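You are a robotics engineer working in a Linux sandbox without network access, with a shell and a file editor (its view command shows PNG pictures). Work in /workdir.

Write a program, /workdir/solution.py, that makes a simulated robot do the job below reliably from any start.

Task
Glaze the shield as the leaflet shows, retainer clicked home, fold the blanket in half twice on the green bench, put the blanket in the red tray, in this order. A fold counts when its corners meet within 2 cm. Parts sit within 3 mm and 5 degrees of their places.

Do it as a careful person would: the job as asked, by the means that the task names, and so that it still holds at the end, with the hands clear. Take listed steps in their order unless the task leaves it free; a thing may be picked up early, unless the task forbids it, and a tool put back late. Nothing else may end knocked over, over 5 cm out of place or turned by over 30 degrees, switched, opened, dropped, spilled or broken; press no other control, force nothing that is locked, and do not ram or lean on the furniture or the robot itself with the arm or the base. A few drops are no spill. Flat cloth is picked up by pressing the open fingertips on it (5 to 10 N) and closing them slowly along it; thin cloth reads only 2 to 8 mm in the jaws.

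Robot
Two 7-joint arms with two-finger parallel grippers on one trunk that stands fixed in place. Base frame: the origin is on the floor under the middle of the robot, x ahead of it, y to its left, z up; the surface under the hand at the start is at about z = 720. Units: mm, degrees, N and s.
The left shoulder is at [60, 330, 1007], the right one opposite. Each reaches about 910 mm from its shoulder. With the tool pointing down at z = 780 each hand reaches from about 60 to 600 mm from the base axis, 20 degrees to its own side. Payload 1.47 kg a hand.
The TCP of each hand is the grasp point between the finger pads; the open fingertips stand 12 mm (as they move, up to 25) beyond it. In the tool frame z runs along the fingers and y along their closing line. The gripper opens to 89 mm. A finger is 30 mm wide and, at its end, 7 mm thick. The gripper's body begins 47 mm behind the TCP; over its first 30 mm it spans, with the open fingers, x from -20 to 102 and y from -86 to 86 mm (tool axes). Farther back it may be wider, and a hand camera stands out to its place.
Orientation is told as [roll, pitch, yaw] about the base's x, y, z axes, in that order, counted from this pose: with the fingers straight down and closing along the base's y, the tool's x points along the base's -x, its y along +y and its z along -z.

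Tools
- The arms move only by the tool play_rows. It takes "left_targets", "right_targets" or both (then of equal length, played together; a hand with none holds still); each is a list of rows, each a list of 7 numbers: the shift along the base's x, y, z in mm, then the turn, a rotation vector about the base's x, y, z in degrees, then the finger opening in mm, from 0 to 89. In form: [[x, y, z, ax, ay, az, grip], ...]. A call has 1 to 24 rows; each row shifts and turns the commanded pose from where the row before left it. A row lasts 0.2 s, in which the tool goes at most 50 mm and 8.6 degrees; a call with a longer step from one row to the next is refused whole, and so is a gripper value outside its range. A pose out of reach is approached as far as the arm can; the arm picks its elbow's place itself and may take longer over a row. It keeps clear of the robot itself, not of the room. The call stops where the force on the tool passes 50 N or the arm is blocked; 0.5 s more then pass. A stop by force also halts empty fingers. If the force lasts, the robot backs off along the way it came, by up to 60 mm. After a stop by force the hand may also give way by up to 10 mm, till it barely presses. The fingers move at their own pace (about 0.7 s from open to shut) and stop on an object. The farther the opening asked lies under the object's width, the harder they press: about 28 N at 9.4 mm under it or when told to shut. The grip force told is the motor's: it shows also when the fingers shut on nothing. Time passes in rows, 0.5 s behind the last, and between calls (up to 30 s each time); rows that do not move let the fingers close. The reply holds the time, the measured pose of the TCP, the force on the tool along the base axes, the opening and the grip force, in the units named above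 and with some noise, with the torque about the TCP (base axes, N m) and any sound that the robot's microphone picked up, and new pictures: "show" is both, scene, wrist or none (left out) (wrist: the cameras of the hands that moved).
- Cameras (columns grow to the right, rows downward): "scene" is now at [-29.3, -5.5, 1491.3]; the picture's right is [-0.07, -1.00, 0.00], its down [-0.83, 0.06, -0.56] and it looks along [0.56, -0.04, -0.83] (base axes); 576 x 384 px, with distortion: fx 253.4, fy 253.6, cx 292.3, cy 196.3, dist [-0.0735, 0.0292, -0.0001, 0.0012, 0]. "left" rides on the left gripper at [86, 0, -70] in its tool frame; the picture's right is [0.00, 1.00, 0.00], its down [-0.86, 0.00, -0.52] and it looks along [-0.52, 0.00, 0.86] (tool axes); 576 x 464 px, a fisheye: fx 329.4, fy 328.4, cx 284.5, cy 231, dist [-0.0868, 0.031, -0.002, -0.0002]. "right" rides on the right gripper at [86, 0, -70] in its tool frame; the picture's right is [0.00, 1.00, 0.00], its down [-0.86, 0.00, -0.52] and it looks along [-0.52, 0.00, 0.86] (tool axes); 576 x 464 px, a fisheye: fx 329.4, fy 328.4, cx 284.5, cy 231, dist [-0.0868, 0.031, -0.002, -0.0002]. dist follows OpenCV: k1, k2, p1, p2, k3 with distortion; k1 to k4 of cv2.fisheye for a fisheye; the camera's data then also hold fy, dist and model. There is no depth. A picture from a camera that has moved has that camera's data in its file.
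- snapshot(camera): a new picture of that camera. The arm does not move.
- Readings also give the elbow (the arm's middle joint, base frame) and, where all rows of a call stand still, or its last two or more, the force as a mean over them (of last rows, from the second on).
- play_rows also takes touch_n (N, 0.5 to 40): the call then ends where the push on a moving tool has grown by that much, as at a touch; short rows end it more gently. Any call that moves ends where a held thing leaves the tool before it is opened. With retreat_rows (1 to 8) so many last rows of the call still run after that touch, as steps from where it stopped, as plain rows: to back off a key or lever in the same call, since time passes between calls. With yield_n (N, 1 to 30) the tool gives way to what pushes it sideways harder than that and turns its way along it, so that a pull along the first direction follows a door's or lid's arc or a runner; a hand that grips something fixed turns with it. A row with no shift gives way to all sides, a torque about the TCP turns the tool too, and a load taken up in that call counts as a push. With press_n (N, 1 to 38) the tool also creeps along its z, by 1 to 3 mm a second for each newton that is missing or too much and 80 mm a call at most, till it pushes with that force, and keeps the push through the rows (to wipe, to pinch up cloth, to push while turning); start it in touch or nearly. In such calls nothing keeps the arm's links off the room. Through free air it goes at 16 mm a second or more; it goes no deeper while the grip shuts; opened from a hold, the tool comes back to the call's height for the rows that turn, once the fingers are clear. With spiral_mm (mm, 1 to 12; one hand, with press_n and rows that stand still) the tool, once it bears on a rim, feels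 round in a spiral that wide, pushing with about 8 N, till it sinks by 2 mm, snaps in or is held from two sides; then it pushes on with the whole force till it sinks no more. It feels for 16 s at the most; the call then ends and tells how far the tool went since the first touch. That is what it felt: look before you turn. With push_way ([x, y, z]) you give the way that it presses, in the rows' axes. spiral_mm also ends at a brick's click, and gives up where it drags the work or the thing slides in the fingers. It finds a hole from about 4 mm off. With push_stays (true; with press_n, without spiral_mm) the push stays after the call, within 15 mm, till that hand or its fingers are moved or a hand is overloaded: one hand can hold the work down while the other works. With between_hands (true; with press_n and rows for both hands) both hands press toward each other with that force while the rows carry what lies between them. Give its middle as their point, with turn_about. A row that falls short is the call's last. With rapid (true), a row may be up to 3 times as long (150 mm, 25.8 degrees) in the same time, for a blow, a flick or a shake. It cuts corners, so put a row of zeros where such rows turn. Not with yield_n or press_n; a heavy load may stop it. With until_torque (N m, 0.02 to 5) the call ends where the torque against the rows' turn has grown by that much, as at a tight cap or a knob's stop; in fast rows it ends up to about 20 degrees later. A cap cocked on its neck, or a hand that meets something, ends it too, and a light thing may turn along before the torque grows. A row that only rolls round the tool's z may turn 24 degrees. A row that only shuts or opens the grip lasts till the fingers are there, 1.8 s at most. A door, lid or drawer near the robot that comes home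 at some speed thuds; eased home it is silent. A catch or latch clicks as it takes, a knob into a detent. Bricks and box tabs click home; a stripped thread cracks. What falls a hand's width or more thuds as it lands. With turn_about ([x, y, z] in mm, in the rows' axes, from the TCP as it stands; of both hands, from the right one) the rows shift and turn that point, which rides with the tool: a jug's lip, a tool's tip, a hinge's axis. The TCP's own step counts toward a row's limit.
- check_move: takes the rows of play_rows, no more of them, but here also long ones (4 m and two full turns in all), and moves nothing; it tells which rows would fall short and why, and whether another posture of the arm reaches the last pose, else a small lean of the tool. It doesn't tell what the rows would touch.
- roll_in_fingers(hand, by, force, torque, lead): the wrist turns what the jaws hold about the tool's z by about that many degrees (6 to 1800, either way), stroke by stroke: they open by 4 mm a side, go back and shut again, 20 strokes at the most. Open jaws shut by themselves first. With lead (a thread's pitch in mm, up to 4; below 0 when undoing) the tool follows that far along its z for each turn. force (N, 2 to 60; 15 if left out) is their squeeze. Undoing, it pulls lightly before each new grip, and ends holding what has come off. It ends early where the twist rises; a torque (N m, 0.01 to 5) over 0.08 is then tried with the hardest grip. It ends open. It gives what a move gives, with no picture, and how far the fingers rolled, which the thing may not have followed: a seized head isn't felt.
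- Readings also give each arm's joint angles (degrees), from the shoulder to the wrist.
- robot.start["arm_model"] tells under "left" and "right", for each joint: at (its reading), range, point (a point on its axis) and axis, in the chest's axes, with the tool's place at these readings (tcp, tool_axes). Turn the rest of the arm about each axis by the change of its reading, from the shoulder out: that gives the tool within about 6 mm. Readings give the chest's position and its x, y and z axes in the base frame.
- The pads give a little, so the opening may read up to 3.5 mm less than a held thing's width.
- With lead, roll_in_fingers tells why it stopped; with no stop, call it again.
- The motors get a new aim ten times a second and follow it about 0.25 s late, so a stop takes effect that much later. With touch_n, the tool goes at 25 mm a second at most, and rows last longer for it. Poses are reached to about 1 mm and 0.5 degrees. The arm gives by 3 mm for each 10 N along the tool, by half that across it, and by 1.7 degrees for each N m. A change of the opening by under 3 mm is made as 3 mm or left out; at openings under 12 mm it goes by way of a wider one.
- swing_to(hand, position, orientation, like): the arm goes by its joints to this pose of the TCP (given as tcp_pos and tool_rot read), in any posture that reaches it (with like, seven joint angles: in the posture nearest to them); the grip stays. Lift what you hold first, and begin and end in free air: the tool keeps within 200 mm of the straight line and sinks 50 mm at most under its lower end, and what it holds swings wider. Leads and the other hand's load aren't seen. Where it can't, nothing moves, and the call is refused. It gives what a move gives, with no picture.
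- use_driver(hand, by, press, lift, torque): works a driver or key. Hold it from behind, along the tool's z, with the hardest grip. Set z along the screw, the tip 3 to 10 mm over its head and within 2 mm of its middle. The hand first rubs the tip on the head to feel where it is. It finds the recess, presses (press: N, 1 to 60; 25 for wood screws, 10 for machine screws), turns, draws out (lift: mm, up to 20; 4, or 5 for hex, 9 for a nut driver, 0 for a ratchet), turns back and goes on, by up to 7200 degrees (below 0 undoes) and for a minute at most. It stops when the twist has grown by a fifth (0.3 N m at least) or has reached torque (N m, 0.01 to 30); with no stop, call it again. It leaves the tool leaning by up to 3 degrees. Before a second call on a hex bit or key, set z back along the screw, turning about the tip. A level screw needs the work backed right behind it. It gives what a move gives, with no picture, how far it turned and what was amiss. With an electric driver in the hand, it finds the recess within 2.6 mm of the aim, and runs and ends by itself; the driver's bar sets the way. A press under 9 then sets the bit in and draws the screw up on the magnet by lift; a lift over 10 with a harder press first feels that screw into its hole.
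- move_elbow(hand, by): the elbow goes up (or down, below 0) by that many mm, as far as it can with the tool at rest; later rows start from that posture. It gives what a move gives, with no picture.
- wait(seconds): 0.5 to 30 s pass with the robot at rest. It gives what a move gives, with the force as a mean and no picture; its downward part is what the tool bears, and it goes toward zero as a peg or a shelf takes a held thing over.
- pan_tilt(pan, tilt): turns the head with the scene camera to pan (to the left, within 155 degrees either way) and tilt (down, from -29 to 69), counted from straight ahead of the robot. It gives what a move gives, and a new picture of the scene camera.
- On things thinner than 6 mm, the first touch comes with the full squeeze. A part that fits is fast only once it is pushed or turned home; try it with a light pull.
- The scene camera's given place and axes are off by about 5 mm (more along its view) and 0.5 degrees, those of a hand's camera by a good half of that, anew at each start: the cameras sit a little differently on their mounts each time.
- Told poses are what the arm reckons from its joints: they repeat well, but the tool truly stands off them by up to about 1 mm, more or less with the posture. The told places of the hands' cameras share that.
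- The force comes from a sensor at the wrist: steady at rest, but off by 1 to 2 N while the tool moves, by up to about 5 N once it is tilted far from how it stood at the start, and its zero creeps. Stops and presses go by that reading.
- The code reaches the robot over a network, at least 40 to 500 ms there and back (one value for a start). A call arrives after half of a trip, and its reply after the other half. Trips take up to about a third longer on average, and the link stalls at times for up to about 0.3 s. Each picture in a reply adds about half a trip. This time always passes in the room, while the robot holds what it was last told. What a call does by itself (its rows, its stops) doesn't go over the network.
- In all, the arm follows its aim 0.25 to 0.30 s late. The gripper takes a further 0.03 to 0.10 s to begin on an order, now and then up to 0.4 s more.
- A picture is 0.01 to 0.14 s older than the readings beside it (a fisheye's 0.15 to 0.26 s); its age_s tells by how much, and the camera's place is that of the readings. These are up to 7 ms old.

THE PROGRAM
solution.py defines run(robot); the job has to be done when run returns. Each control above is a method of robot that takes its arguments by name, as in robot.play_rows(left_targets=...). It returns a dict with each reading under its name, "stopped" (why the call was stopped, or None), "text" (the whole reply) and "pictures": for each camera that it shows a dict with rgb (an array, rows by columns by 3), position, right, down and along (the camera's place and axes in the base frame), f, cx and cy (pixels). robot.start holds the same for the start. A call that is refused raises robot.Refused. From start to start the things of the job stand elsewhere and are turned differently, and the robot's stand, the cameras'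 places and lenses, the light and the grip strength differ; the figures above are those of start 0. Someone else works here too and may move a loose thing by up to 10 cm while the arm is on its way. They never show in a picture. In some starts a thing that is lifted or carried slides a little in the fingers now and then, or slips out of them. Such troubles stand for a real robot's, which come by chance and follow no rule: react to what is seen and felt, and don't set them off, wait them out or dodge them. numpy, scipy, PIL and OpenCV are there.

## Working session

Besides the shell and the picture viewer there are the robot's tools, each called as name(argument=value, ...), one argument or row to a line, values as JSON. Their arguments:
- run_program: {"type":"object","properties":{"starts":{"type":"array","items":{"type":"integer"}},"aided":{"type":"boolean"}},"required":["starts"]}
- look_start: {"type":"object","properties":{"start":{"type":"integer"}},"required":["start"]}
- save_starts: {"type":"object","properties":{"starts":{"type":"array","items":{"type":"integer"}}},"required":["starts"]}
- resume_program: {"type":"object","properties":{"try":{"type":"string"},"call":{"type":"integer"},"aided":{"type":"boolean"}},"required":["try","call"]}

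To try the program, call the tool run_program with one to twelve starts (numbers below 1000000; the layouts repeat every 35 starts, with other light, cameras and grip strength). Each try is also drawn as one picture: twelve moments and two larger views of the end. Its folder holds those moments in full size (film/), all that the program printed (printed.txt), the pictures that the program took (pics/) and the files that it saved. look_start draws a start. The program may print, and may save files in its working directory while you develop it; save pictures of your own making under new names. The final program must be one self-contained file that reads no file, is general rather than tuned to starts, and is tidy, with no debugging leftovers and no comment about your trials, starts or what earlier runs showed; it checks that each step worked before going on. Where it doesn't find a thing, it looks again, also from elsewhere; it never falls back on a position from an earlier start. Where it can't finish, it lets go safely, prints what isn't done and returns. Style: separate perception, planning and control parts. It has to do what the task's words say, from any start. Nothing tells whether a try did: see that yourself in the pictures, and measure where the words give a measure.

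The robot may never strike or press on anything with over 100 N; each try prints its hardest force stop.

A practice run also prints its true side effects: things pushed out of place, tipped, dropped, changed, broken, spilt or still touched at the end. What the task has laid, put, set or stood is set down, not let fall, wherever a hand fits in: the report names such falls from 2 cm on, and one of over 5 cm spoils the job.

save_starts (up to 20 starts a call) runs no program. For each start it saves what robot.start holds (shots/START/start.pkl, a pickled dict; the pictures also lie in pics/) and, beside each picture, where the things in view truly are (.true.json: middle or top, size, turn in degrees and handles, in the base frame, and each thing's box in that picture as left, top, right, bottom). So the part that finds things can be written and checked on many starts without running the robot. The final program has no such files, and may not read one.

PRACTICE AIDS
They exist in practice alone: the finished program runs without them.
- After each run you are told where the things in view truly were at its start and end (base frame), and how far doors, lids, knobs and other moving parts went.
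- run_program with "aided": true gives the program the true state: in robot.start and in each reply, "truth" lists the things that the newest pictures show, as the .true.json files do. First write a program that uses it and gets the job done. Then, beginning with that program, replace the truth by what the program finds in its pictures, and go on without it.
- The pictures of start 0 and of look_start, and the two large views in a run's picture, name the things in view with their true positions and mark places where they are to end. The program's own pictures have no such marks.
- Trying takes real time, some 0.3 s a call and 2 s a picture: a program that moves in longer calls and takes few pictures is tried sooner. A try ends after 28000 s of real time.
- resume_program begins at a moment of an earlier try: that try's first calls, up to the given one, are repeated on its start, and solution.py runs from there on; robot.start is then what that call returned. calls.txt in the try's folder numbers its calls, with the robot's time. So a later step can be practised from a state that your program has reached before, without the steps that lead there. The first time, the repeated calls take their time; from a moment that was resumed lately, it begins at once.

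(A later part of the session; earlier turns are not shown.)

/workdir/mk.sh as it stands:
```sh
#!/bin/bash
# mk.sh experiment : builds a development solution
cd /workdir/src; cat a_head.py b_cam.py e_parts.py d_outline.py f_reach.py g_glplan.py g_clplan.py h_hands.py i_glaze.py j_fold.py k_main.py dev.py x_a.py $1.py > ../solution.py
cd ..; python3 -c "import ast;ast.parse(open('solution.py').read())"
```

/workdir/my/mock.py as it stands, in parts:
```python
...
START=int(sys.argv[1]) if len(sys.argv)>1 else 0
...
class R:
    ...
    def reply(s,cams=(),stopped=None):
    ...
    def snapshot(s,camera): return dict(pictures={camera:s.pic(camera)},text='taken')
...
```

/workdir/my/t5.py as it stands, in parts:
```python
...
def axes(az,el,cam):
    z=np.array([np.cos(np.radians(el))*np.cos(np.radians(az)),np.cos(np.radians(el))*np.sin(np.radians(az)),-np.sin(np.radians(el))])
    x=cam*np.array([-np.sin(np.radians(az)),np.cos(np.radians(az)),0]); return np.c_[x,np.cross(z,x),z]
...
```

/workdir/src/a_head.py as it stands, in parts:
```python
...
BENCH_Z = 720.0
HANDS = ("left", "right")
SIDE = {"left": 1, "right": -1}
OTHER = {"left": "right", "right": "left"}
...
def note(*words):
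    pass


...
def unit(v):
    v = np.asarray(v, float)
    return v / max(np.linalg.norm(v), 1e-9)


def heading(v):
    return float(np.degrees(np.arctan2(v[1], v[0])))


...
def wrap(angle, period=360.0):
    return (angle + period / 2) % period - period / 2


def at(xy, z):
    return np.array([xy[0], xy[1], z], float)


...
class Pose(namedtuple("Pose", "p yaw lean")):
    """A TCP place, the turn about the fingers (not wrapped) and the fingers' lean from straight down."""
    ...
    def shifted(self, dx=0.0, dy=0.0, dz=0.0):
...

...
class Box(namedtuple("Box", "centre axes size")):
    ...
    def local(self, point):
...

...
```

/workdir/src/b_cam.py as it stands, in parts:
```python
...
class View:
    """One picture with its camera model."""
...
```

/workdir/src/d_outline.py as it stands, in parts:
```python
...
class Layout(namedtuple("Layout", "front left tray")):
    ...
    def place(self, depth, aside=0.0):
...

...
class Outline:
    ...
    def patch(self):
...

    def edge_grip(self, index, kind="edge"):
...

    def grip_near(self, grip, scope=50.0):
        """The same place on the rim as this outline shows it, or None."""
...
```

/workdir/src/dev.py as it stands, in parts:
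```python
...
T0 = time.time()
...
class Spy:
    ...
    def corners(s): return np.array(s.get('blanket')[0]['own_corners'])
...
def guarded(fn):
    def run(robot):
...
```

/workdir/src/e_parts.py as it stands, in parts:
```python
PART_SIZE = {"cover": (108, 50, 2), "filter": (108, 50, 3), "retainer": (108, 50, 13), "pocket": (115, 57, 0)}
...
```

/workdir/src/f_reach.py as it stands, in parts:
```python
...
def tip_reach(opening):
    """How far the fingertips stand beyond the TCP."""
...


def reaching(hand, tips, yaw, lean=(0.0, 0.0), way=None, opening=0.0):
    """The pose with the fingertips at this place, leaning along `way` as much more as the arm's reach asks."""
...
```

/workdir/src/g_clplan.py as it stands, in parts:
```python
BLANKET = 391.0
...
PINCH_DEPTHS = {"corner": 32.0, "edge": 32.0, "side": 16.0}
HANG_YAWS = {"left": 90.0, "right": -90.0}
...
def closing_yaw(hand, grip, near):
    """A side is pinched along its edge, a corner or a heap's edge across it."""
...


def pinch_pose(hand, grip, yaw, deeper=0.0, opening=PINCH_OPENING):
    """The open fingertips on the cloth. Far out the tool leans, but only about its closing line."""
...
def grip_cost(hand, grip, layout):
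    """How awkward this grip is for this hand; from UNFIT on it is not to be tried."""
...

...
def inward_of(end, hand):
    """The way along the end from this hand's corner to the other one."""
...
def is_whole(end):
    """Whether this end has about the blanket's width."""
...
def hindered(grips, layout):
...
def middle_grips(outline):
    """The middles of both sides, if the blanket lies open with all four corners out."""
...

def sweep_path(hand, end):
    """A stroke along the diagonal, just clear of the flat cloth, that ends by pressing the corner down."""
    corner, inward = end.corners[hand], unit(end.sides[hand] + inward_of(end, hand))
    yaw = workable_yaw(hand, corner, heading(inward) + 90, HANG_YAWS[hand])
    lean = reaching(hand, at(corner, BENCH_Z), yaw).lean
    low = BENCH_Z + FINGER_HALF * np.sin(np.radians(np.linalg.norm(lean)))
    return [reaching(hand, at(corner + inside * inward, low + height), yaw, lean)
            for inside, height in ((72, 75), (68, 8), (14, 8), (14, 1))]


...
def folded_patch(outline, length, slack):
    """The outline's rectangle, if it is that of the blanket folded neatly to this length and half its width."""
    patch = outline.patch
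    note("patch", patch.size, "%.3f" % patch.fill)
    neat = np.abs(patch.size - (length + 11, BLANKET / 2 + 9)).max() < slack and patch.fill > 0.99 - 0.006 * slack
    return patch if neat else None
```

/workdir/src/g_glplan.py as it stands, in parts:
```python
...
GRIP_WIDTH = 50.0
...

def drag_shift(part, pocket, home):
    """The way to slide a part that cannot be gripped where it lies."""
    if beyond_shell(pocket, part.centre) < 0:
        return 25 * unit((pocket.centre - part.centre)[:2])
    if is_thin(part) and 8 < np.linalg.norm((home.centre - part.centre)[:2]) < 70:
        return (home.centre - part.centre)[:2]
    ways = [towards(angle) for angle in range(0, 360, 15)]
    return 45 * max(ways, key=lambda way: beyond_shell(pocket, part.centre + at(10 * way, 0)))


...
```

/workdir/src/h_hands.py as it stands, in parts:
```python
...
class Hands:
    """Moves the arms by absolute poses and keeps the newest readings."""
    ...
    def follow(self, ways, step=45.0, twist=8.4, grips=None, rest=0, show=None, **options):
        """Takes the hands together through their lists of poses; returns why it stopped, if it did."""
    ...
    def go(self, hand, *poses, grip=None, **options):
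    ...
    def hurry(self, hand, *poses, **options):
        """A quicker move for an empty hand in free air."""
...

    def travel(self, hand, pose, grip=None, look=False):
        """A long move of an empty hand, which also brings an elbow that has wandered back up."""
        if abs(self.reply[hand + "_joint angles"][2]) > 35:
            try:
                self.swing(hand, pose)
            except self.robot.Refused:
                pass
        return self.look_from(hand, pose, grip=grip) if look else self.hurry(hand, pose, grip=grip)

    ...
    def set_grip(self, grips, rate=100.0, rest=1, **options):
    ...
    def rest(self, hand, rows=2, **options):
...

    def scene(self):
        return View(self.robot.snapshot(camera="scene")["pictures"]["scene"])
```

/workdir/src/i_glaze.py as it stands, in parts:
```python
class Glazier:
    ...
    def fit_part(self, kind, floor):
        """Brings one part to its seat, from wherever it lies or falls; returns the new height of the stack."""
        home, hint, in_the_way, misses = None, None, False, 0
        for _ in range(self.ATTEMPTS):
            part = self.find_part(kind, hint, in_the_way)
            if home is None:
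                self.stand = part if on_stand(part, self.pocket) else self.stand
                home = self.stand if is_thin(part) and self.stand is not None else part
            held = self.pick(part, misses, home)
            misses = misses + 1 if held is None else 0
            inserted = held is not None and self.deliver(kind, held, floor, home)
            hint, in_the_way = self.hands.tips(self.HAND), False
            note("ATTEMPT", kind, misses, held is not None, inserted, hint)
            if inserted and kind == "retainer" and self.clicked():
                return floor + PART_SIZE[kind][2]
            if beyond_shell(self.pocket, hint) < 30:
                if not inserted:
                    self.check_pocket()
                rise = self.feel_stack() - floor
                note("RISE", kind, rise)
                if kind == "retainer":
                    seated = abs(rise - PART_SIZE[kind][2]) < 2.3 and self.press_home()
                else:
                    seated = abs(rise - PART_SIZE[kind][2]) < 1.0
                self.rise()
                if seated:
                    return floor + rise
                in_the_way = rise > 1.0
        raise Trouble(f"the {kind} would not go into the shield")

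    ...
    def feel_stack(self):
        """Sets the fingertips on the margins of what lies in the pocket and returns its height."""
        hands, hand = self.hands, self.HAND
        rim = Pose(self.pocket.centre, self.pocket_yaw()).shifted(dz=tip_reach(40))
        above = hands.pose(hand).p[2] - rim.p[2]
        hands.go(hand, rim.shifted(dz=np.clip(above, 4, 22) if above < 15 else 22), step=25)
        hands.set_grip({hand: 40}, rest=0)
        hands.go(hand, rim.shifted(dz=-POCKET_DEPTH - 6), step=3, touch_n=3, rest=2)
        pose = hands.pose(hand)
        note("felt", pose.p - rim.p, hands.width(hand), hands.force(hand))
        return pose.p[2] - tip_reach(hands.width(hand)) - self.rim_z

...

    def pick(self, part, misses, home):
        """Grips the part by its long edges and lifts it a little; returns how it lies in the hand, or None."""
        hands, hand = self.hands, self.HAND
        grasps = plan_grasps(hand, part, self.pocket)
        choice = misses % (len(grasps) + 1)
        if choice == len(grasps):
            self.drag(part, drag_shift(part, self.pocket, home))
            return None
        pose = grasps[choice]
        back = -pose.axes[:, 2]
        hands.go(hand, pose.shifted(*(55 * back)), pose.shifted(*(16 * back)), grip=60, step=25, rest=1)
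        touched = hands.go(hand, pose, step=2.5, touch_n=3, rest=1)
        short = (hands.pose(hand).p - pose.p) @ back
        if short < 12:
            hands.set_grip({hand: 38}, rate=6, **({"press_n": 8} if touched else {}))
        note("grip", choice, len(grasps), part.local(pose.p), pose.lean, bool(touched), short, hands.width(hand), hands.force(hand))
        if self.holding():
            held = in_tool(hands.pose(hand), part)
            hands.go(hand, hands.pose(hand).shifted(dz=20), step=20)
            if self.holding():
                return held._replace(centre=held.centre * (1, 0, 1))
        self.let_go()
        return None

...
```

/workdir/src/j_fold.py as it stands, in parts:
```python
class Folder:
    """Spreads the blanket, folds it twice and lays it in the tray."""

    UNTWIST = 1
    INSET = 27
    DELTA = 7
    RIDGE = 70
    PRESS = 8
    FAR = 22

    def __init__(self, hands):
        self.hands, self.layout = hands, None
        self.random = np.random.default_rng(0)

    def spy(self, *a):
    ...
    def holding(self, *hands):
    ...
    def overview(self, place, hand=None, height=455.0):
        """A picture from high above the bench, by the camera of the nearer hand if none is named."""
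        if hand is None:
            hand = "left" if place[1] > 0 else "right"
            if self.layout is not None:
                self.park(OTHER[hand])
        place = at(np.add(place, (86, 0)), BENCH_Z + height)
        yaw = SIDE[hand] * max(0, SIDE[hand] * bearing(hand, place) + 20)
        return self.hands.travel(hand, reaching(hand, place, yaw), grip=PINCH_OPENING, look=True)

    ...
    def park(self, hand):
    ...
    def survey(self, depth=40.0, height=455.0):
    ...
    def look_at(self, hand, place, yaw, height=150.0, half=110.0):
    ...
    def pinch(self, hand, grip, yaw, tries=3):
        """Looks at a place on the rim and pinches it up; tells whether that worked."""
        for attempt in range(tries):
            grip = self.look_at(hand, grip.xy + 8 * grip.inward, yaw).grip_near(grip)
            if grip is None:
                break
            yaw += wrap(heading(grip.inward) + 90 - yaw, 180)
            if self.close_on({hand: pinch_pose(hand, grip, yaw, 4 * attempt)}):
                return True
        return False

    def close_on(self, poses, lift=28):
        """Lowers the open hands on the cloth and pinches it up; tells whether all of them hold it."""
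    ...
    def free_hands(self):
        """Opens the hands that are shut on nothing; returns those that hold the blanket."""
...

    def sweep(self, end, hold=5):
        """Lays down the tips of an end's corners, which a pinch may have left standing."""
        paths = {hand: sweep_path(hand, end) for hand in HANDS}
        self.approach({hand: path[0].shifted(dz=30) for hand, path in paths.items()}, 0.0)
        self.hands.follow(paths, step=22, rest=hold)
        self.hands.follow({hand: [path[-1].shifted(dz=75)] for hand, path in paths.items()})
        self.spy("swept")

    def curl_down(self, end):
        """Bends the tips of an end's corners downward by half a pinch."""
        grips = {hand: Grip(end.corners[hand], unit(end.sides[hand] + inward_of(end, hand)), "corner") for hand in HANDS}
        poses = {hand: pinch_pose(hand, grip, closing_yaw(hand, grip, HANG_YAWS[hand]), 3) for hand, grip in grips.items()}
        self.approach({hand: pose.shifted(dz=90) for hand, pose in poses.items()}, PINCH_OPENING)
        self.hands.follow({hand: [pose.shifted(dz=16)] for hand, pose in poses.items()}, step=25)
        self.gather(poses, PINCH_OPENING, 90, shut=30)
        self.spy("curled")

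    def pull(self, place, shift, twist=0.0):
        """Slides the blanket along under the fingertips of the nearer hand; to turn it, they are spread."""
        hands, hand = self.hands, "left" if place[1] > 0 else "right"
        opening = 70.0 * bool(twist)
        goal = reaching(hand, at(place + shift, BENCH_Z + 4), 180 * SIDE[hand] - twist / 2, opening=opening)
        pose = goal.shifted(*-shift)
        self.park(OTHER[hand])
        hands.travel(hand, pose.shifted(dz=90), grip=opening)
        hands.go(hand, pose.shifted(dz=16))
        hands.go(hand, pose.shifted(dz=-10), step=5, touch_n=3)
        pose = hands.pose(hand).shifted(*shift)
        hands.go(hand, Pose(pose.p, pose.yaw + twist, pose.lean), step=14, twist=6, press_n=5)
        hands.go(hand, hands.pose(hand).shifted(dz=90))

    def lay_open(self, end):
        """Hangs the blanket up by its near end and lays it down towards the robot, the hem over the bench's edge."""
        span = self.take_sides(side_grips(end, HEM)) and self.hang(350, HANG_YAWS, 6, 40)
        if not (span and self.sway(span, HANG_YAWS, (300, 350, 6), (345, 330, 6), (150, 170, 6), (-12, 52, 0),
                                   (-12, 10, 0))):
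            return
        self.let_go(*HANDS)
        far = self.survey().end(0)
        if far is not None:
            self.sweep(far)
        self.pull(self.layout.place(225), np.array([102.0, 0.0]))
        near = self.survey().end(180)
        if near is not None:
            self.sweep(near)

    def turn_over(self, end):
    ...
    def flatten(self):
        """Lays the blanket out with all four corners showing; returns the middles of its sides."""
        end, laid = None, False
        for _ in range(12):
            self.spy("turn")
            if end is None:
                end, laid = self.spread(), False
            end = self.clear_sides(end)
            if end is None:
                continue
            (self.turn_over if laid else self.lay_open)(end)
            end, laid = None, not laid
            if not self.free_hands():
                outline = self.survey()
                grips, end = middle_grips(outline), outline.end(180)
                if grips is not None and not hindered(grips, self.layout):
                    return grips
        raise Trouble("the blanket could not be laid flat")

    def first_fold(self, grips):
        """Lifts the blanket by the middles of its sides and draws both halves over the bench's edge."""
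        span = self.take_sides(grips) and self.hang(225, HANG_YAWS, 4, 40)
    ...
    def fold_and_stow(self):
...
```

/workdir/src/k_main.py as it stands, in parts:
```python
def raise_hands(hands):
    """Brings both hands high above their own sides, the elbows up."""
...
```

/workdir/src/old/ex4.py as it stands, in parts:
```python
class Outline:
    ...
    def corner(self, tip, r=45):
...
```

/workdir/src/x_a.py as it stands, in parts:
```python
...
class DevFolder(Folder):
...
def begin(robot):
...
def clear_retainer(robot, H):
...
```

```bash
cd /workdir && awk '/^#22[2-9] /,/^#231 /' runs/026_start42/calls.log | cut -c1-230 | head -50; echo; awk '/^#289 /,/^#295 /' runs/026_start46/calls.log | cut -c1-230
```

```text
#222 play_rows {'rapid': True, 'show': 'wrist'} t=586.6 w=1763(+5)
    r n=13 p[456.7, -34.1, 1199.0] r[0.2, -0.3, -0.1] F[0.4, 0.3, 0.4] w44.8/0.0 q[  29   11   10   65   -2  104 -142]
#223 play_rows {'rapid': True} t=588.9 w=1765(+2)
    r n=6 p[375.2, -178.8, 849.4] r[-0.2, -0.1, -42.6] F[0.1, -0.2, 0.1] w0.0/21.8 q[  24  -12    2  151    0   41 -112]
#224 play_rows {'rapid': True} t=591.3 w=1768(+3)
    l n=4 p[372.1, 111.2, 849.6] r[0.0, 0.2, 45.9] F[-0.3, -0.8, -0.7] w0.0/22.1 q[  27   -6    8  145    2   41 -100]
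#225 play_rows {} t=596.0 w=1782(+14)
    l n=15 p[330.0, 150.0, 745.6] r[-0.2, -0.1, 46.4] F[0.7, 0.3, 2.3] w0.0/21.4 q[ 26   4   8 159  -2  17 -98]
    r n=15 p[336.2, -222.2, 745.1] r[0.0, 0.3, -43.1] F[0.1, 0.1, 0.6] w0.0/21.4 q[  21    0    0  164    1   16 -116]
    cloth [[689, 195, 724], [309, 179, 693], [316, -205, 696], [700, -195, 724]] 0.95 729.0
#226 play_rows {} t=597.4 w=1788(+5)
    l n=2 p[329.3, 151.8, 819.1] r[0.0, -0.1, 45.9] F[0.0, -0.3, -0.5] w0.0/22.1 q[  26  -12    8  158    3   34 -103]
    r n=2 p[336.3, -221.7, 821.0] r[-0.1, -0.1, -42.5] F[0.6, -0.2, 0.4] w0.0/21.5 q[  21  -18    0  163    0   35 -116]
    cloth [[689, 195, 724], [313, 180, 690], [316, -205, 696], [700, -195, 724]] 0.95 729.0
#227 play_rows {} t=599.0 w=1790(+2)
    l n=2 p[329.5, 151.7, 819.1] r[0.0, 0.0, 45.9] F[0.0, 0.0, -0.4] w44.8/0.0 q[  26  -12    8  158    3   34 -103]
#228 play_rows {} t=600.2 w=1791(+2)
    l n=2 p[330.3, 151.4, 875.3] r[-0.1, -0.1, 45.9] F[0.2, -0.6, -0.5] w44.8/0.0 q[  26  -21    8  154    4   47 -104]
#229 play_rows {} t=601.9 w=1793(+2)
    r n=2 p[336.5, -221.5, 821.0] r[-0.1, 0.0, -42.5] F[0.7, -0.3, 0.3] w44.8/0.2 q[  21  -18    0  162    0   36 -116]
#230 play_rows {} t=603.4 w=1795(+2)
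    r n=3 p[335.9, -222.1, 874.2] r[0.0, -0.1, -42.5] F[0.5, -0.1, 0.3] w44.8/0.0 q[  21  -27    0  159    0   48 -116]
#231 play_rows {'rapid': True} t=605.6 w=1797(+2)

#289 play_rows {'rapid': True} t=642.8 w=1977(+2)
    r n=6 p[433.0, -171.2, 850.1] r[-0.1, -0.1, -44.9] F[0.2, -0.6, -0.9] w0.0/22.0 q[  32   -2   -9  140    0   42 -112]
#290 play_rows {'rapid': True} t=644.1 w=1978(+2)
    l n=3 p[428.0, 113.4, 849.4] r[0.2, -0.3, 46.0] F[-0.4, 0.1, -0.3] w0.0/21.3 q[  14    2   16  136   -1   42 -102]
#291 play_rows {} t=647.8 w=1989(+11)
    l n=15 p[386.6, 153.7, 745.2] r[-0.2, 0.3, 46.2] F[-0.8, 0.2, 0.0] w0.0/22.3 q[  13   10   14  150   -6   20 -101]
    r n=15 p[393.9, -211.8, 746.2] r[0.0, 0.1, -44.9] F[-0.3, 0.4, 3.8] w0.0/22.7 q[  35    8  -15  153    6   20 -120]
    cloth [[366, 138, 694], [742, 143, 721], [747, -245, 721], [378, -239, 723]] 0.95 732.0
#292 play_rows {} t=648.8 w=1993(+3)
    l n=2 p[386.8, 153.3, 820.5] r[-0.3, -0.2, 46.2] F[-0.6, 0.4, -0.3] w0.0/21.7 q[  11   -4   17  148    2   35 -107]
    r n=2 p[391.3, -212.9, 818.5] r[-0.1, 0.1, -44.8] F[0.0, -0.1, 0.1] w0.0/22.5 q[  35   -7  -16  152   -3   35 -113]
    cloth [[364, 139, 695], [742, 143, 721], [747, -245, 721], [369, -237, 720]] 0.95 733.0
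#293 play_rows {} t=650.3 w=1995(+3)
    l n=2 p[386.8, 153.2, 820.2] r[-0.2, -0.1, 45.7] F[-0.7, 0.4, -0.6] w44.8/0.0 q[  11   -4   17  148    2   35 -107]
    cloth [[365, 139, 695], [742, 143, 721], [747, -245, 721], [369, -237, 720]] 0.95 733.0
#294 play_rows {} t=651.6 w=1997(+1)
    l n=3 p[386.8, 153.2, 874.7] r[0.0, 0.1, 45.7] F[-0.7, 0.1, -0.4] w44.8/0.1 q[  12  -11   16  145    5   46 -110]
#295 play_rows {} t=653.0 w=1998(+2)
```

```bash
cd /workdir && cat src/x_17.py src/x_21.py && cat > src/x_22.py <<'EOF'

def experiment(robot):
    H = Hands(robot)
    for by in (200, 200):
        H.reply = robot.move_elbow(hand='left', by=by)
        note(H.reply['left_joint angles'], H.reply['left_elbow'], H.reply['left_tcp_pos'], H.reply['text'][:600])
    H.hurry('left', Pose([380, 440, 850], 190))
    H.hurry('left', Pose([560, 365, 800], 90))
    note(H.reply['left_joint angles'], H.reply['left_elbow'], H.reply['left_tcp_pos'])
    H.reply = robot.move_elbow(hand='left', by=200)
    note(H.reply['left_joint angles'], H.reply['left_elbow'], H.reply['left_tcp_pos'], H.reply['text'][:600])
run = guarded(experiment)
EOF
./mk.sh x_22
```

```text
def experiment(robot):
    H = begin(robot); F = DevFolder(H); F.find_layout(); L = F.layout; S = robot.shield(); note(S, L.right - S[1], L.left - S[1], L.front - S[0])
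    for off in (0, 25):
        F.locate_tray(); y = max(-40, L.right + 112); F.feel_front(y); L = F.layout
        goal = np.array([L.front + 76, y])
        F.look_at('right', goal, -90, 230, 150); place = F.take_ledge(y + off)
        path = towing_path(L.tray, off)
        for k, p in enumerate([*lifting_path(place), *path]):
            p = p.shifted(dz=25 * (k > 7)); st = H.go('right', p, step=25, show='both' if k == 5 else None); a = H.pose('right')
            if k in (0, 5, 10): note(p.p, p.lean, np.linalg.norm(a.p - p.p), a.yaw - p.yaw, a.lean - p.lean, np.round(H.reply['right_joint angles']).astype(int), st)
        F.let_go('right', opening=34)
run = guarded(experiment)

def experiment(robot):
    H = Hands(robot); F = DevFolder(H); F.layout = Layout(333.0, 294.0, Patch(np.array([610.0, -310.0]), np.array([1.0, 0]), np.array([270., 270.]), 1))
    o = F.survey(); F.curl_down(o.end(180)); o = F.survey(); g = middle_grips(o)
    F.first_fold(g); o = F.survey(30, 380); folded_patch(o, BLANKET, 7)
    F.second_fold(o.patch); folded_patch(F.survey(60, 380), BLANKET / 2, 7)
run = guarded(experiment)
```

resume_program(
  try="026_start41",
  call=66,
  aided=true,
)

```text
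start 41: the program ran to its end; ended at 152 s after 5 calls; force stops 0; side effects: none; picture: runs/028_start41/film.png
truly, at the start (base frame, mm): cover lens middle [385.0, 270.0, 733.0], turned 0.0 degrees; cover lens middle [376.0, 446.0, 733.0], turned 9.0 degrees; filter lens middle [389.0, 351.0, 733.0], turned 7.0 degrees; lens retainer middle [341.0, -7.0, 726.0], turned 102.0 degrees; blanket middle [607.0, -4.0, 742.0], its own corners [[641.0, 69.0, 721.0], [724.0, -49.0, 721.0], [550.0, -108.0, 721.0], [536.0, 102.0, 721.0]], 24% lying open; blanket tray top [560.0, -360.0, 724.0], turned -90.0 degrees; hand shield middle [656.0, 365.0, 744.0], turned -90.0 degrees; red tray middle [560.0, -360.0, 737.0], turned -90.0 degrees
truly, at the end (base frame, mm): cover lens middle [385.0, 270.0, 733.0], turned 0.0 degrees; cover lens middle [556.0, 364.0, 734.0], turned -90.0 degrees; filter lens middle [562.0, 385.0, 745.0], turned -33.0 degrees; lens retainer middle [341.0, -7.0, 726.0], turned 102.0 degrees; blanket middle [607.0, -4.0, 742.0], its own corners [[641.0, 69.0, 721.0], [724.0, -49.0, 721.0], [550.0, -108.0, 721.0], [536.0, 102.0, 721.0]], 24% lying open; blanket tray top [560.0, -360.0, 724.0], turned -90.0 degrees; hand shield middle [655.0, 365.0, 744.0], turned -90.0 degrees; red tray middle [560.0, -360.0, 737.0], turned -90.0 degrees
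```

```bash
cd /workdir && cat runs/028_start41/log.txt | cut -c1-700; cat runs/028_start41/calls.log | cut -c1-400; grep -n "felt\|RISE\|inserted\|fingers" runs/026_start41/log.txt | head -40
```

```text
[-31.7, 22.5, 28.4, 121.2, -16.4, 40.2, -82.4] [205.1, 389.8, 1260.0] [556.6, 365.0, 798.0] time_s: 146.3
left_tcp_pos: [556.6, 365.0, 798.0]
left_tool_rot: [0.2, 0.0, 90.0]
left_force: [0.3, -0.4, 0.1]
left_ft_torque: [0.06, 0.03, 0.01]
left_grip_width: 40.3
left_gripper_force: 0.0
left_joint angles: [-31.7, 22.5, 28.4, 121.2, -16.4, 40.2, -82.4]
left_elbow: [205.1, 389.8, 1260.0]
left hand out of reach, approached as far as the arm can: row 1
right_tcp_pos: [380.9, -399.4, 1100.2]
right_tool_rot: [0.1, 0.1, -89.8]
right_force: [0.1, 0.3, 0.0]
right_ft_torque: [-0.04, 0.04, 0.02]
right_grip_width: 88.8
right_gripper_force: 0.2
right_joint angles: [-10.7, -28.7, -1.1, 122.0, -0.5, 86
[-31.8, 22.5, 28.5, 121.3, -16.5, 40.1, -82.3] [205.1, 389.8, 1260.0] [556.5, 365.0, 797.9] time_s: 147.4
left_tcp_pos: [556.5, 365.0, 797.9]
left_tool_rot: [0.2, 0.0, 90.0]
left_force: [0.4, 0.0, 0.0]
left_ft_torque: [-0.01, 0.05, 0.01]
left_grip_width: 40.3
left_gripper_force: 0.0
left_joint angles: [-31.8, 22.5, 28.5, 121.3, -16.5, 40.1, -82.3]
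left_elbow: [205.1, 389.8, 1260.0]
left hand out of reach, approached as far as the arm can: row 1
right_tcp_pos: [381.0, -399.4, 1100.1]
right_tool_rot: [0.0, 0.1, -89.8]
right_force: [0.3, 0.0, -0.1]
right_ft_torque: [0.0, 0.06, 0.01]
right_grip_width: 88.8
right_gripper_force: 0.1
right_joint angles: [-10.7, -28.6, -1.1, 121.9, -0.5, 86.
[-30.9, 23.1, 27.9, 120.0, -16.8, 40.9, -82.4] [208.0, 390.0, 1258.0] [561.2, 365.2, 799.1]
[-30.9, 22.9, 27.8, 120.3, -16.7, 40.6, -82.2] [206.9, 389.0, 1259.0] [560.7, 365.1, 799.3] time_s: 152.3
left_tcp_pos: [560.7, 365.1, 799.3]
left_tool_rot: [0.2, -0.3, 89.9]
left_force: [0.0, -0.2, -0.1]
left_ft_torque: [0.03, -0.01, 0.01]
left_grip_width: 40.3
left_gripper_force: 0.1
left_joint angles: [-30.9, 22.9, 27.8, 120.3, -16.7, 40.6, -82.2]
left_elbow: [206.9, 389.0, 1259.0]
left hand out of reach, approached as far as the arm can: row 1
right_tcp_pos: [381.0, -399.4, 1100.1]
right_tool_rot: [0.0, 0.1, -89.8]
right_force: [-0.2, 0.0, 0.2]
right_ft_torque: [0.02, -0.03, 0.01]
right_grip_width: 88.8
right_gripper_force: 0.0
right_joint angles: [-10.7, -28.6, -1.1, 121.9, -0.5
#1 move_elbow {'hand': 'left', 'by': 200} t=146.3 w=212(+1)
    l n=0 p[556.6, 365.0, 798.0] r[0.2, 0.0, 90.0] F[0.3, -0.4, 0.1] w40.3/0.0 q[-32  22  28 121 -16  40 -82]
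    TEXT left hand out of reach, approached as far as the arm can: row 1
    cloth [[641, 69, 721], [724, -49, 721], [550, -108, 721], [536, 102, 721]] 0.24 794.0
#2 move_elbow {'hand': 'left', 'by': 200} t=147.4 w=213(+1)
    l n=0 p[556.5, 365.0, 797.9] r[0.2, 0.0, 90.0] F[0.4, 0.0, 0.0] w40.3/0.0 q[-32  22  28 121 -16  40 -82]
    TEXT left hand out of reach, approached as far as the arm can: row 1
#3 play_rows {'rapid': True} t=149.3 w=216(+2)
    l n=6 p[379.3, 439.9, 850.3] r[-0.1, 0.1, -169.5] F[0.1, -0.7, -0.1] w40.3/0.1 q[-37 -15  19 153   7  41 -14]
#4 play_rows {'rapid': True} t=151.3 w=217(+2)
    l n=6 p[561.2, 365.2, 799.1] r[0.3, -0.3, 89.7] F[0.5, -0.3, -0.1] w40.3/0.1 q[-31  23  28 120 -17  41 -82]
#5 move_elbow {'hand': 'left', 'by': 200} t=152.3 w=218(+1)
    l n=0 p[560.7, 365.1, 799.3] r[0.2, -0.3, 89.9] F[0.0, -0.2, -0.1] w40.3/0.1 q[-31  23  28 120 -17  41 -82]
    TEXT left hand out of reach, approached as far as the arm can: row 1
4:felt [ 0.5  0.4 -9.4] 40.30 [-0.7  0.3  1. ]
5:fingers 1.58
11:felt [0.2 0.3 1.9] 40.30 [0.5 0.2 0.9]
12:RISE cover 12.90
21:inserted stopped in row 24 (left hand): the force on the tool changed gap 2.17 [-0.8  1.3 -8.8] [0.1 0.2 0.6]
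23:felt [-0.4 -0.2 -9.2] 40.30 [-0.4 -0.5  0.5]
24:RISE cover 1.80
30:felt [ 0.4 -0.7  2.5] 40.30 [-0.1 -0.1  0.9]
31:RISE filter 11.70
40:inserted stopped in row 20 (left hand): the force on the tool changed gap 7.16 [-1.2  1.9 -2. ] [ 0.1 -0.4  0.4]
42:inserted stopped in row 14 (left hand): the force on the tool changed gap 9.19 [-1.4  1.9 -0. ] [-0.3 -0.2  0.9]
44:inserted stopped in row 21 (left hand): the force on the tool changed gap 6.37 [-1.9  0.8 -2.8] [ 0.8 -1.   0.7]
50:inserted stopped in row 21 (left hand): the force on the tool changed gap 5.73 [-0.9  0.7 -3.5] [-0.1 -0.3 -0.7]
52:felt [ 0.8 -0.1 -7.8] 40.30 [-0.4 -0.7  0.8]
53:RISE filter 1.40
63:felt [ 1.5 -0.8  2.1] 39.70 [ 0.  -0.7  0.7]
64:RISE filter 11.24
70:felt [0.5 0.2 2.7] 39.90 [ 0.1 -0.5  0.8]
71:RISE filter 11.86
77:felt [-0.2  0.1  3.3] 39.90 [-0.1  0.   0.8]
78:RISE filter 12.46
87:inserted stopped in row 12 (left hand): the force on the tool changed gap 11.86 [-2.   0.7  2.7] [-0.3 -0.2  0.7]
89:inserted stopped in row 13 (left hand): the force on the tool changed gap 11.38 [-1.6  0.7  2.2] [ 0.3 -1.   1.9]
91:inserted stopped in row 14 (left hand): the force on the tool changed gap 11.53 [-0.1  2.   2.3] [-0.4  0.9  3.4]
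98:felt [-0.7 -0.1  3.5] 39.70 [ 0.1 -0.2  0.3]
99:RISE filter 12.64
105:felt [0.2 0.4 2.4] 39.90 [-0.1 -0.9  0.4]
106:RISE filter 11.56
112:felt [0.3 0.6 2.3] 39.90 [ 0.1 -0.5  0.8]
113:RISE filter 11.46
119:felt [-0.3  0.   2.3] 39.90 [-0.1 -0.2  0.2]
120:RISE filter 11.46
126:felt [ 0.4 -0.2  2.4] 39.90 [-0.4 -0.4  0.5]
127:RISE filter 11.56
```

```bash
cd /workdir && cp -r src src_bak_028 && python3 - <<'EOF'
import re
def sub(path, a, b, n=1):
    s = open(path).read()
    assert s.count(a) >= 1, (path, a)
    open(path, 'w').write(s.replace(a, b) if n == 0 else s.replace(a, b, n))
# posture
sub('src/h_hands.py', '''    def travel(self, hand, pose, grip=None, look=False):''', '''    def lift_elbow(self, hand):
        """The tool's small errors depend on the posture, so fine work is always done with the elbow at its highest."""
        self.reply = self.robot.move_elbow(hand=hand, by=300)

    def travel(self, hand, pose, grip=None, look=False):''')
sub('src/h_hands.py', '''
    def scene(self):
        return View(self.robot.snapshot(camera="scene")["pictures"]["scene"])
''', '')
g = 'src/i_glaze.py'
sub(g, '''            held = self.pick(part, misses, home)''', '''            held = self.pick(part, misses, home, floor)''')
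sub(g, '''                    seated = abs(rise - PART_SIZE[kind][2]) < 1.0
''', '''                    seated = (0.6 if inserted else PART_SIZE[kind][2] - 1) < rise < PART_SIZE[kind][2] + 1.1
''')
sub(g, '''        hands.set_grip({hand: 40}, rest=0)
''', '''        hands.lift_elbow(hand)
        hands.set_grip({hand: 40}, rest=0)
''')
sub(g, '''    def pick(self, part, misses, home):''', '''    def pick(self, part, misses, home, floor):''')
sub(g, '''        pose = grasps[choice]
        back = -pose.axes[:, 2]
''', '''        pose = above_stack(grasps[choice], self.pocket, floor)
        back = -pose.axes[:, 2]
        hands.lift_elbow(hand)
''')
sub('src/g_glplan.py', '''def drag_shift(''', '''def above_stack(pose, pocket, floor):
    """The same grip, raised as far as it takes to leave alone what is seated in the pocket."""
    tips = pocket.local(pose.p + np.array([[x, 0, tip_reach(GRIP_WIDTH)] for x in (-15, 15)]) @ pose.axes.T)
    in_notches = np.linalg.norm(tips.mean(0)[:2]) < 20
    return pose.shifted(dz=max(floor + 0.7 - tips[:, 2].min(), 0) * in_notches)


def drag_shift(''')
# cloth
f = 'src/j_fold.py'
sub(f, '''            grip = self.look_at(hand, grip.xy + 8 * grip.inward, yaw).grip_near(grip)
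            if grip is None:
                break
            yaw += wrap(heading(grip.inward) + 90 - yaw, 180)
            if self.close_on({hand: pinch_pose(hand, grip, yaw, 4 * attempt)}):
                return True
''', '''            outline = self.look_at(hand, grip.xy + 8 * grip.inward, yaw)
            grip = outline.grip_near(grip)
            if grip is None:
                break
            yaw += wrap(heading(grip.inward) + 90 - yaw, 180)
            pose = pinch_pose(hand, grip, yaw, 4 * attempt)
            if self.BESIDE and grip.kind == "corner":
                index = np.linalg.norm(outline.rim - grip.xy, axis=1).argmin()
                spots = [outline.edge_grip(index + way * self.BESIDE // 2, "side") for way in (-1, 1)]
                line = unit(self.hands.tips(OTHER[hand])[:2] - grip.xy) * self.holding(OTHER[hand])
                spot = min(spots, key=lambda s: grip_cost(hand, s, self.layout) - 60 * s.inward @ line)
                pose = pinch_pose(hand, spot, closing_yaw(hand, spot, yaw), 3 * attempt)
            if self.close_on({hand: pose}):
                return True
''')
sub(f, '''    UNTWIST = 1
''', '''    UNTWIST = 1
    BESIDE = 0
''')
s = open(f).read()
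a = s.index('    def sweep(self, end, hold=5):'); b = s.index('    def curl_down(self, end):')
s = s[:a] + '''    def touch(self, hand, pose, opening):
        """Sets the fingertips down on the blanket."""
        self.hands.travel(hand, pose.shifted(dz=90), grip=opening)
        self.hands.go(hand, pose.shifted(dz=16))
        self.hands.go(hand, pose.shifted(dz=-10), step=5, touch_n=3)

    def sweep(self, end):
        """Strokes out the corners of an end that lie turned in, while the other hand holds the blanket down."""
        hands = self.hands
        for hand in [hand for hand in HANDS if end is not None and end.cuts[hand] > 8]:
            path, holder = sweep_path(hand, end), OTHER[hand]
            spot = end.corners[hand] + 170 * end.sides[hand] + 230 * inward_of(end, hand)
            self.park(hand)
            self.touch(holder, reaching(holder, at(spot, BENCH_Z + 4), HANG_YAWS[holder]), 0.0)
            hands.rest(holder, press_n=7, push_stays=True)
            hands.travel(hand, path[0].shifted(dz=30), grip=0.0)
            hands.go(hand, *path, step=22, rest=5)
            hands.follow({each: [hands.pose(each).shifted(dz=110)] for each in HANDS})
            self.spy("swept")

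''' + s[b:]
open(f, 'w').write(s)
sub(f, '''        pose = goal.shifted(*-shift)
        self.park(OTHER[hand])
        hands.travel(hand, pose.shifted(dz=90), grip=opening)
        hands.go(hand, pose.shifted(dz=16))
        hands.go(hand, pose.shifted(dz=-10), step=5, touch_n=3)
''', '''        self.park(OTHER[hand])
        self.touch(hand, goal.shifted(*-shift), opening)
''')
sub(f, '''        far = self.survey().end(0)
        if far is not None:
            self.sweep(far)
        self.pull(self.layout.place(225), np.array([102.0, 0.0]))
        near = self.survey().end(180)
        if near is not None:
            self.sweep(near)
''', '''        far = self.survey().end(0)
        self.sweep(far)
        depth = 315 if far is None else np.mean([corner[0] for corner in far.corners.values()]) - self.layout.front
        note("far depth", depth, far and far.cuts)
        self.pull(self.layout.place(225), np.array([np.clip(BLANKET + 27 - depth, 70, 135), 0.0]))
''')
sub(f, '''            if not self.free_hands():
                outline = self.survey()
                grips, end = middle_grips(outline), outline.end(180)
                if grips is not None and not hindered(grips, self.layout):
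                    return grips
''', '''            if not self.free_hands():
                outline = self.survey()
                if laid and middle_grips(outline) is None and needs_sweep(outline.end(180)):
                    self.sweep(outline.end(180))
                    outline = self.survey()
                grips, end = middle_grips(outline), outline.end(180)
                if grips is not None and not hindered(grips, self.layout):
                    return grips
''')
sub(f, '''        for hand in [hand for hand in HANDS if end is not None and end.cuts[hand] > 8]:''', '''        for hand in needs_sweep(end):''')
sub('src/g_clplan.py', '''def sweep_path(''', '''def needs_sweep(end):
    """The hands whose corners of this end do not lie out flat."""
    return [hand for hand in HANDS if is_whole(end) and end.cuts[hand] > 9]


def sweep_path(''')
sub('src/g_clplan.py', '''    neat = np.abs(patch.size - (length + 11, BLANKET / 2 + 9)).max() < slack and patch.fill > 0.99 - 0.006 * slack''',
 '''    neat = (np.abs(patch.size - (length + 13, BLANKET / 2 + 10)).max() < slack and patch.fill > 0.985 - 0.006 * slack)''')
EOF
cat > src/x_23.py <<'EOF'

def experiment(robot):
    v = START % 3
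    if v == 0: PINCH_DEPTHS['corner'] = 52.0
    if v == 1: PINCH_DEPTHS['corner'] = 68.0
    if v == 2: DevFolder.BESIDE = 48
    DevFolder.LIMIT = 2000
    note('VARIANT', v)
    H = begin(robot); clear_retainer(robot, H); raise_hands(H)
    DevFolder(H).fold_and_stow(); note('FINISHED', int(time.time() - T0))
run = guarded(experiment)
EOF
./mk.sh x_23 && python3 my/mock.py 0 2>&1 | tail -5; grep -n "square" runs/026_start3[5678]/log.txt | head -30; cat my/cs.py
```

```text
  File "/workdir/solution.py", line 1565, in spread
    raise Trouble("the blanket could not be spread")
s.Trouble: the blanket could not be spread

time 840.2000000000019
runs/026_start35/log.txt:75:square [389.6 395.9 395.3 396.9] [ 3.3  1.6 31.3  7.1]
runs/026_start35/log.txt:82:square [397.3 397.8 331.6 329.3] [15.6  7.5  1.   2.9]
runs/026_start35/log.txt:93:square [399.2 394.2 401.  395.2] [10.4  8.5  4.3  5. ]
runs/026_start36/log.txt:68:square [392.1 397.4 398.8 398.6] [ 4.2  3.6 36.5  6.4]
runs/026_start36/log.txt:75:square [397.9 396.1 348.9 347.6] [37.7  5.5  1.1  0.5]
runs/026_start36/log.txt:86:square [399.2 398.  398.9 400. ] [4.1 4.6 3.6 6.2]
runs/026_start37/log.txt:75:square [393.5 400.7 397.2 398.3] [3.3 4.6 4.7 4.6]
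runs/026_start38/log.txt:67:square [389.9 398.1 396.8 398.9] [ 1.5  5.1 35.3  3.2]
runs/026_start38/log.txt:74:square [396.3 397.3 337.  349.1] [36.2  4.5  4.5 11.5]
runs/026_start38/log.txt:85:square [398.6 394.4 398.2 396.1] [5.1 5.7 3.  5.5]
runs/026_start38/log.txt:136:square [386.2 400.2 397.8 392.7] [ 2.5  2.4 18.9  8.7]
runs/026_start38/log.txt:143:square [397.5 396.3 344.6 337.7] [16.6  8.3  0.7  2.1]
runs/026_start38/log.txt:154:square [394.4 398.1 396.3 395.7] [11.6  6.6  4.6  5.1]
runs/026_start38/log.txt:161:square [396.4 393.7 346.1 342.8] [2.3 4.7 2.4 0.9]
runs/026_start38/log.txt:172:square [389.1 399.5 398.  395.5] [ 1.9  3.3 17.8  6.9]
runs/026_start38/log.txt:179:square [399.  397.9 346.7 338. ] [15.2  5.2  2.9  2.7]
"""compact cloth story: cs.py batch [starts]"""
import sys,glob,re,ast,numpy as np
b=sys.argv[1]
for d in sorted(glob.glob('/workdir/runs/%s_start*'%b),key=lambda d:int(d.split('start')[-1])):
    k=d.split('start')[-1]
    if sys.argv[2:] and k not in sys.argv[2:]: continue
    out=[]; L=open(d+'/log.txt').read().split('\n'); last=None; ends=0; w=0
    for l in L:
        m=re.match(r'## (\w+) call (\d+) t (\S+) w (\d+) (\[\[.*?\]\]) (\[.*?\])',l)
        if m: last=np.array(ast.literal_eval(m.group(5))); call=m.group(2); w=m.group(4); g=ast.literal_eval(m.group(6))
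        if l.startswith('GLAZED'): out.append('glazed '+l[-16:])
        elif l.startswith('end '): out.append('e%.0f'%float(l.split()[1]))
        elif l.startswith('square'): out.append('\n   #%s w%s sq %s z%s d%d'%(call,w,re.sub(r'\s+',' ',l[7:]),(last[:,2]-720).tolist(),g[4]-g[5]))
        elif l.startswith('patch'): out.append('\n      #%s w%s %s gaps %s z%s'%(call,w,l,g,(last[:,2]-720).tolist()))
        elif l.startswith(('ROUND','clear','no room','ledge','FINISHED','CRASH')): out.append(' '.join(l.split()[:4 if l[0]=='R' else 2]))
        elif l.startswith('## smoothed'): out.append('SMOOTH')
    print(k,' '.join(out))
```

```bash
cd /workdir && python3 - <<'EOF'
p='src/j_fold.py'; s=open(p).read()
s=s.replace("170 * end.sides[hand] + 230 * inward_of(end, hand)","200 * end.sides[hand] + 250 * inward_of(end, hand)")
s=s.replace("reaching(holder, at(spot, BENCH_Z + 4), HANG_YAWS[holder]), 0.0)","reaching(holder, at(spot, BENCH_Z + 4), 270 * SIDE[holder]), 0.0)")
open(p,'w').write(s)
EOF
./mk.sh x_23
```

```text
(no output)
```

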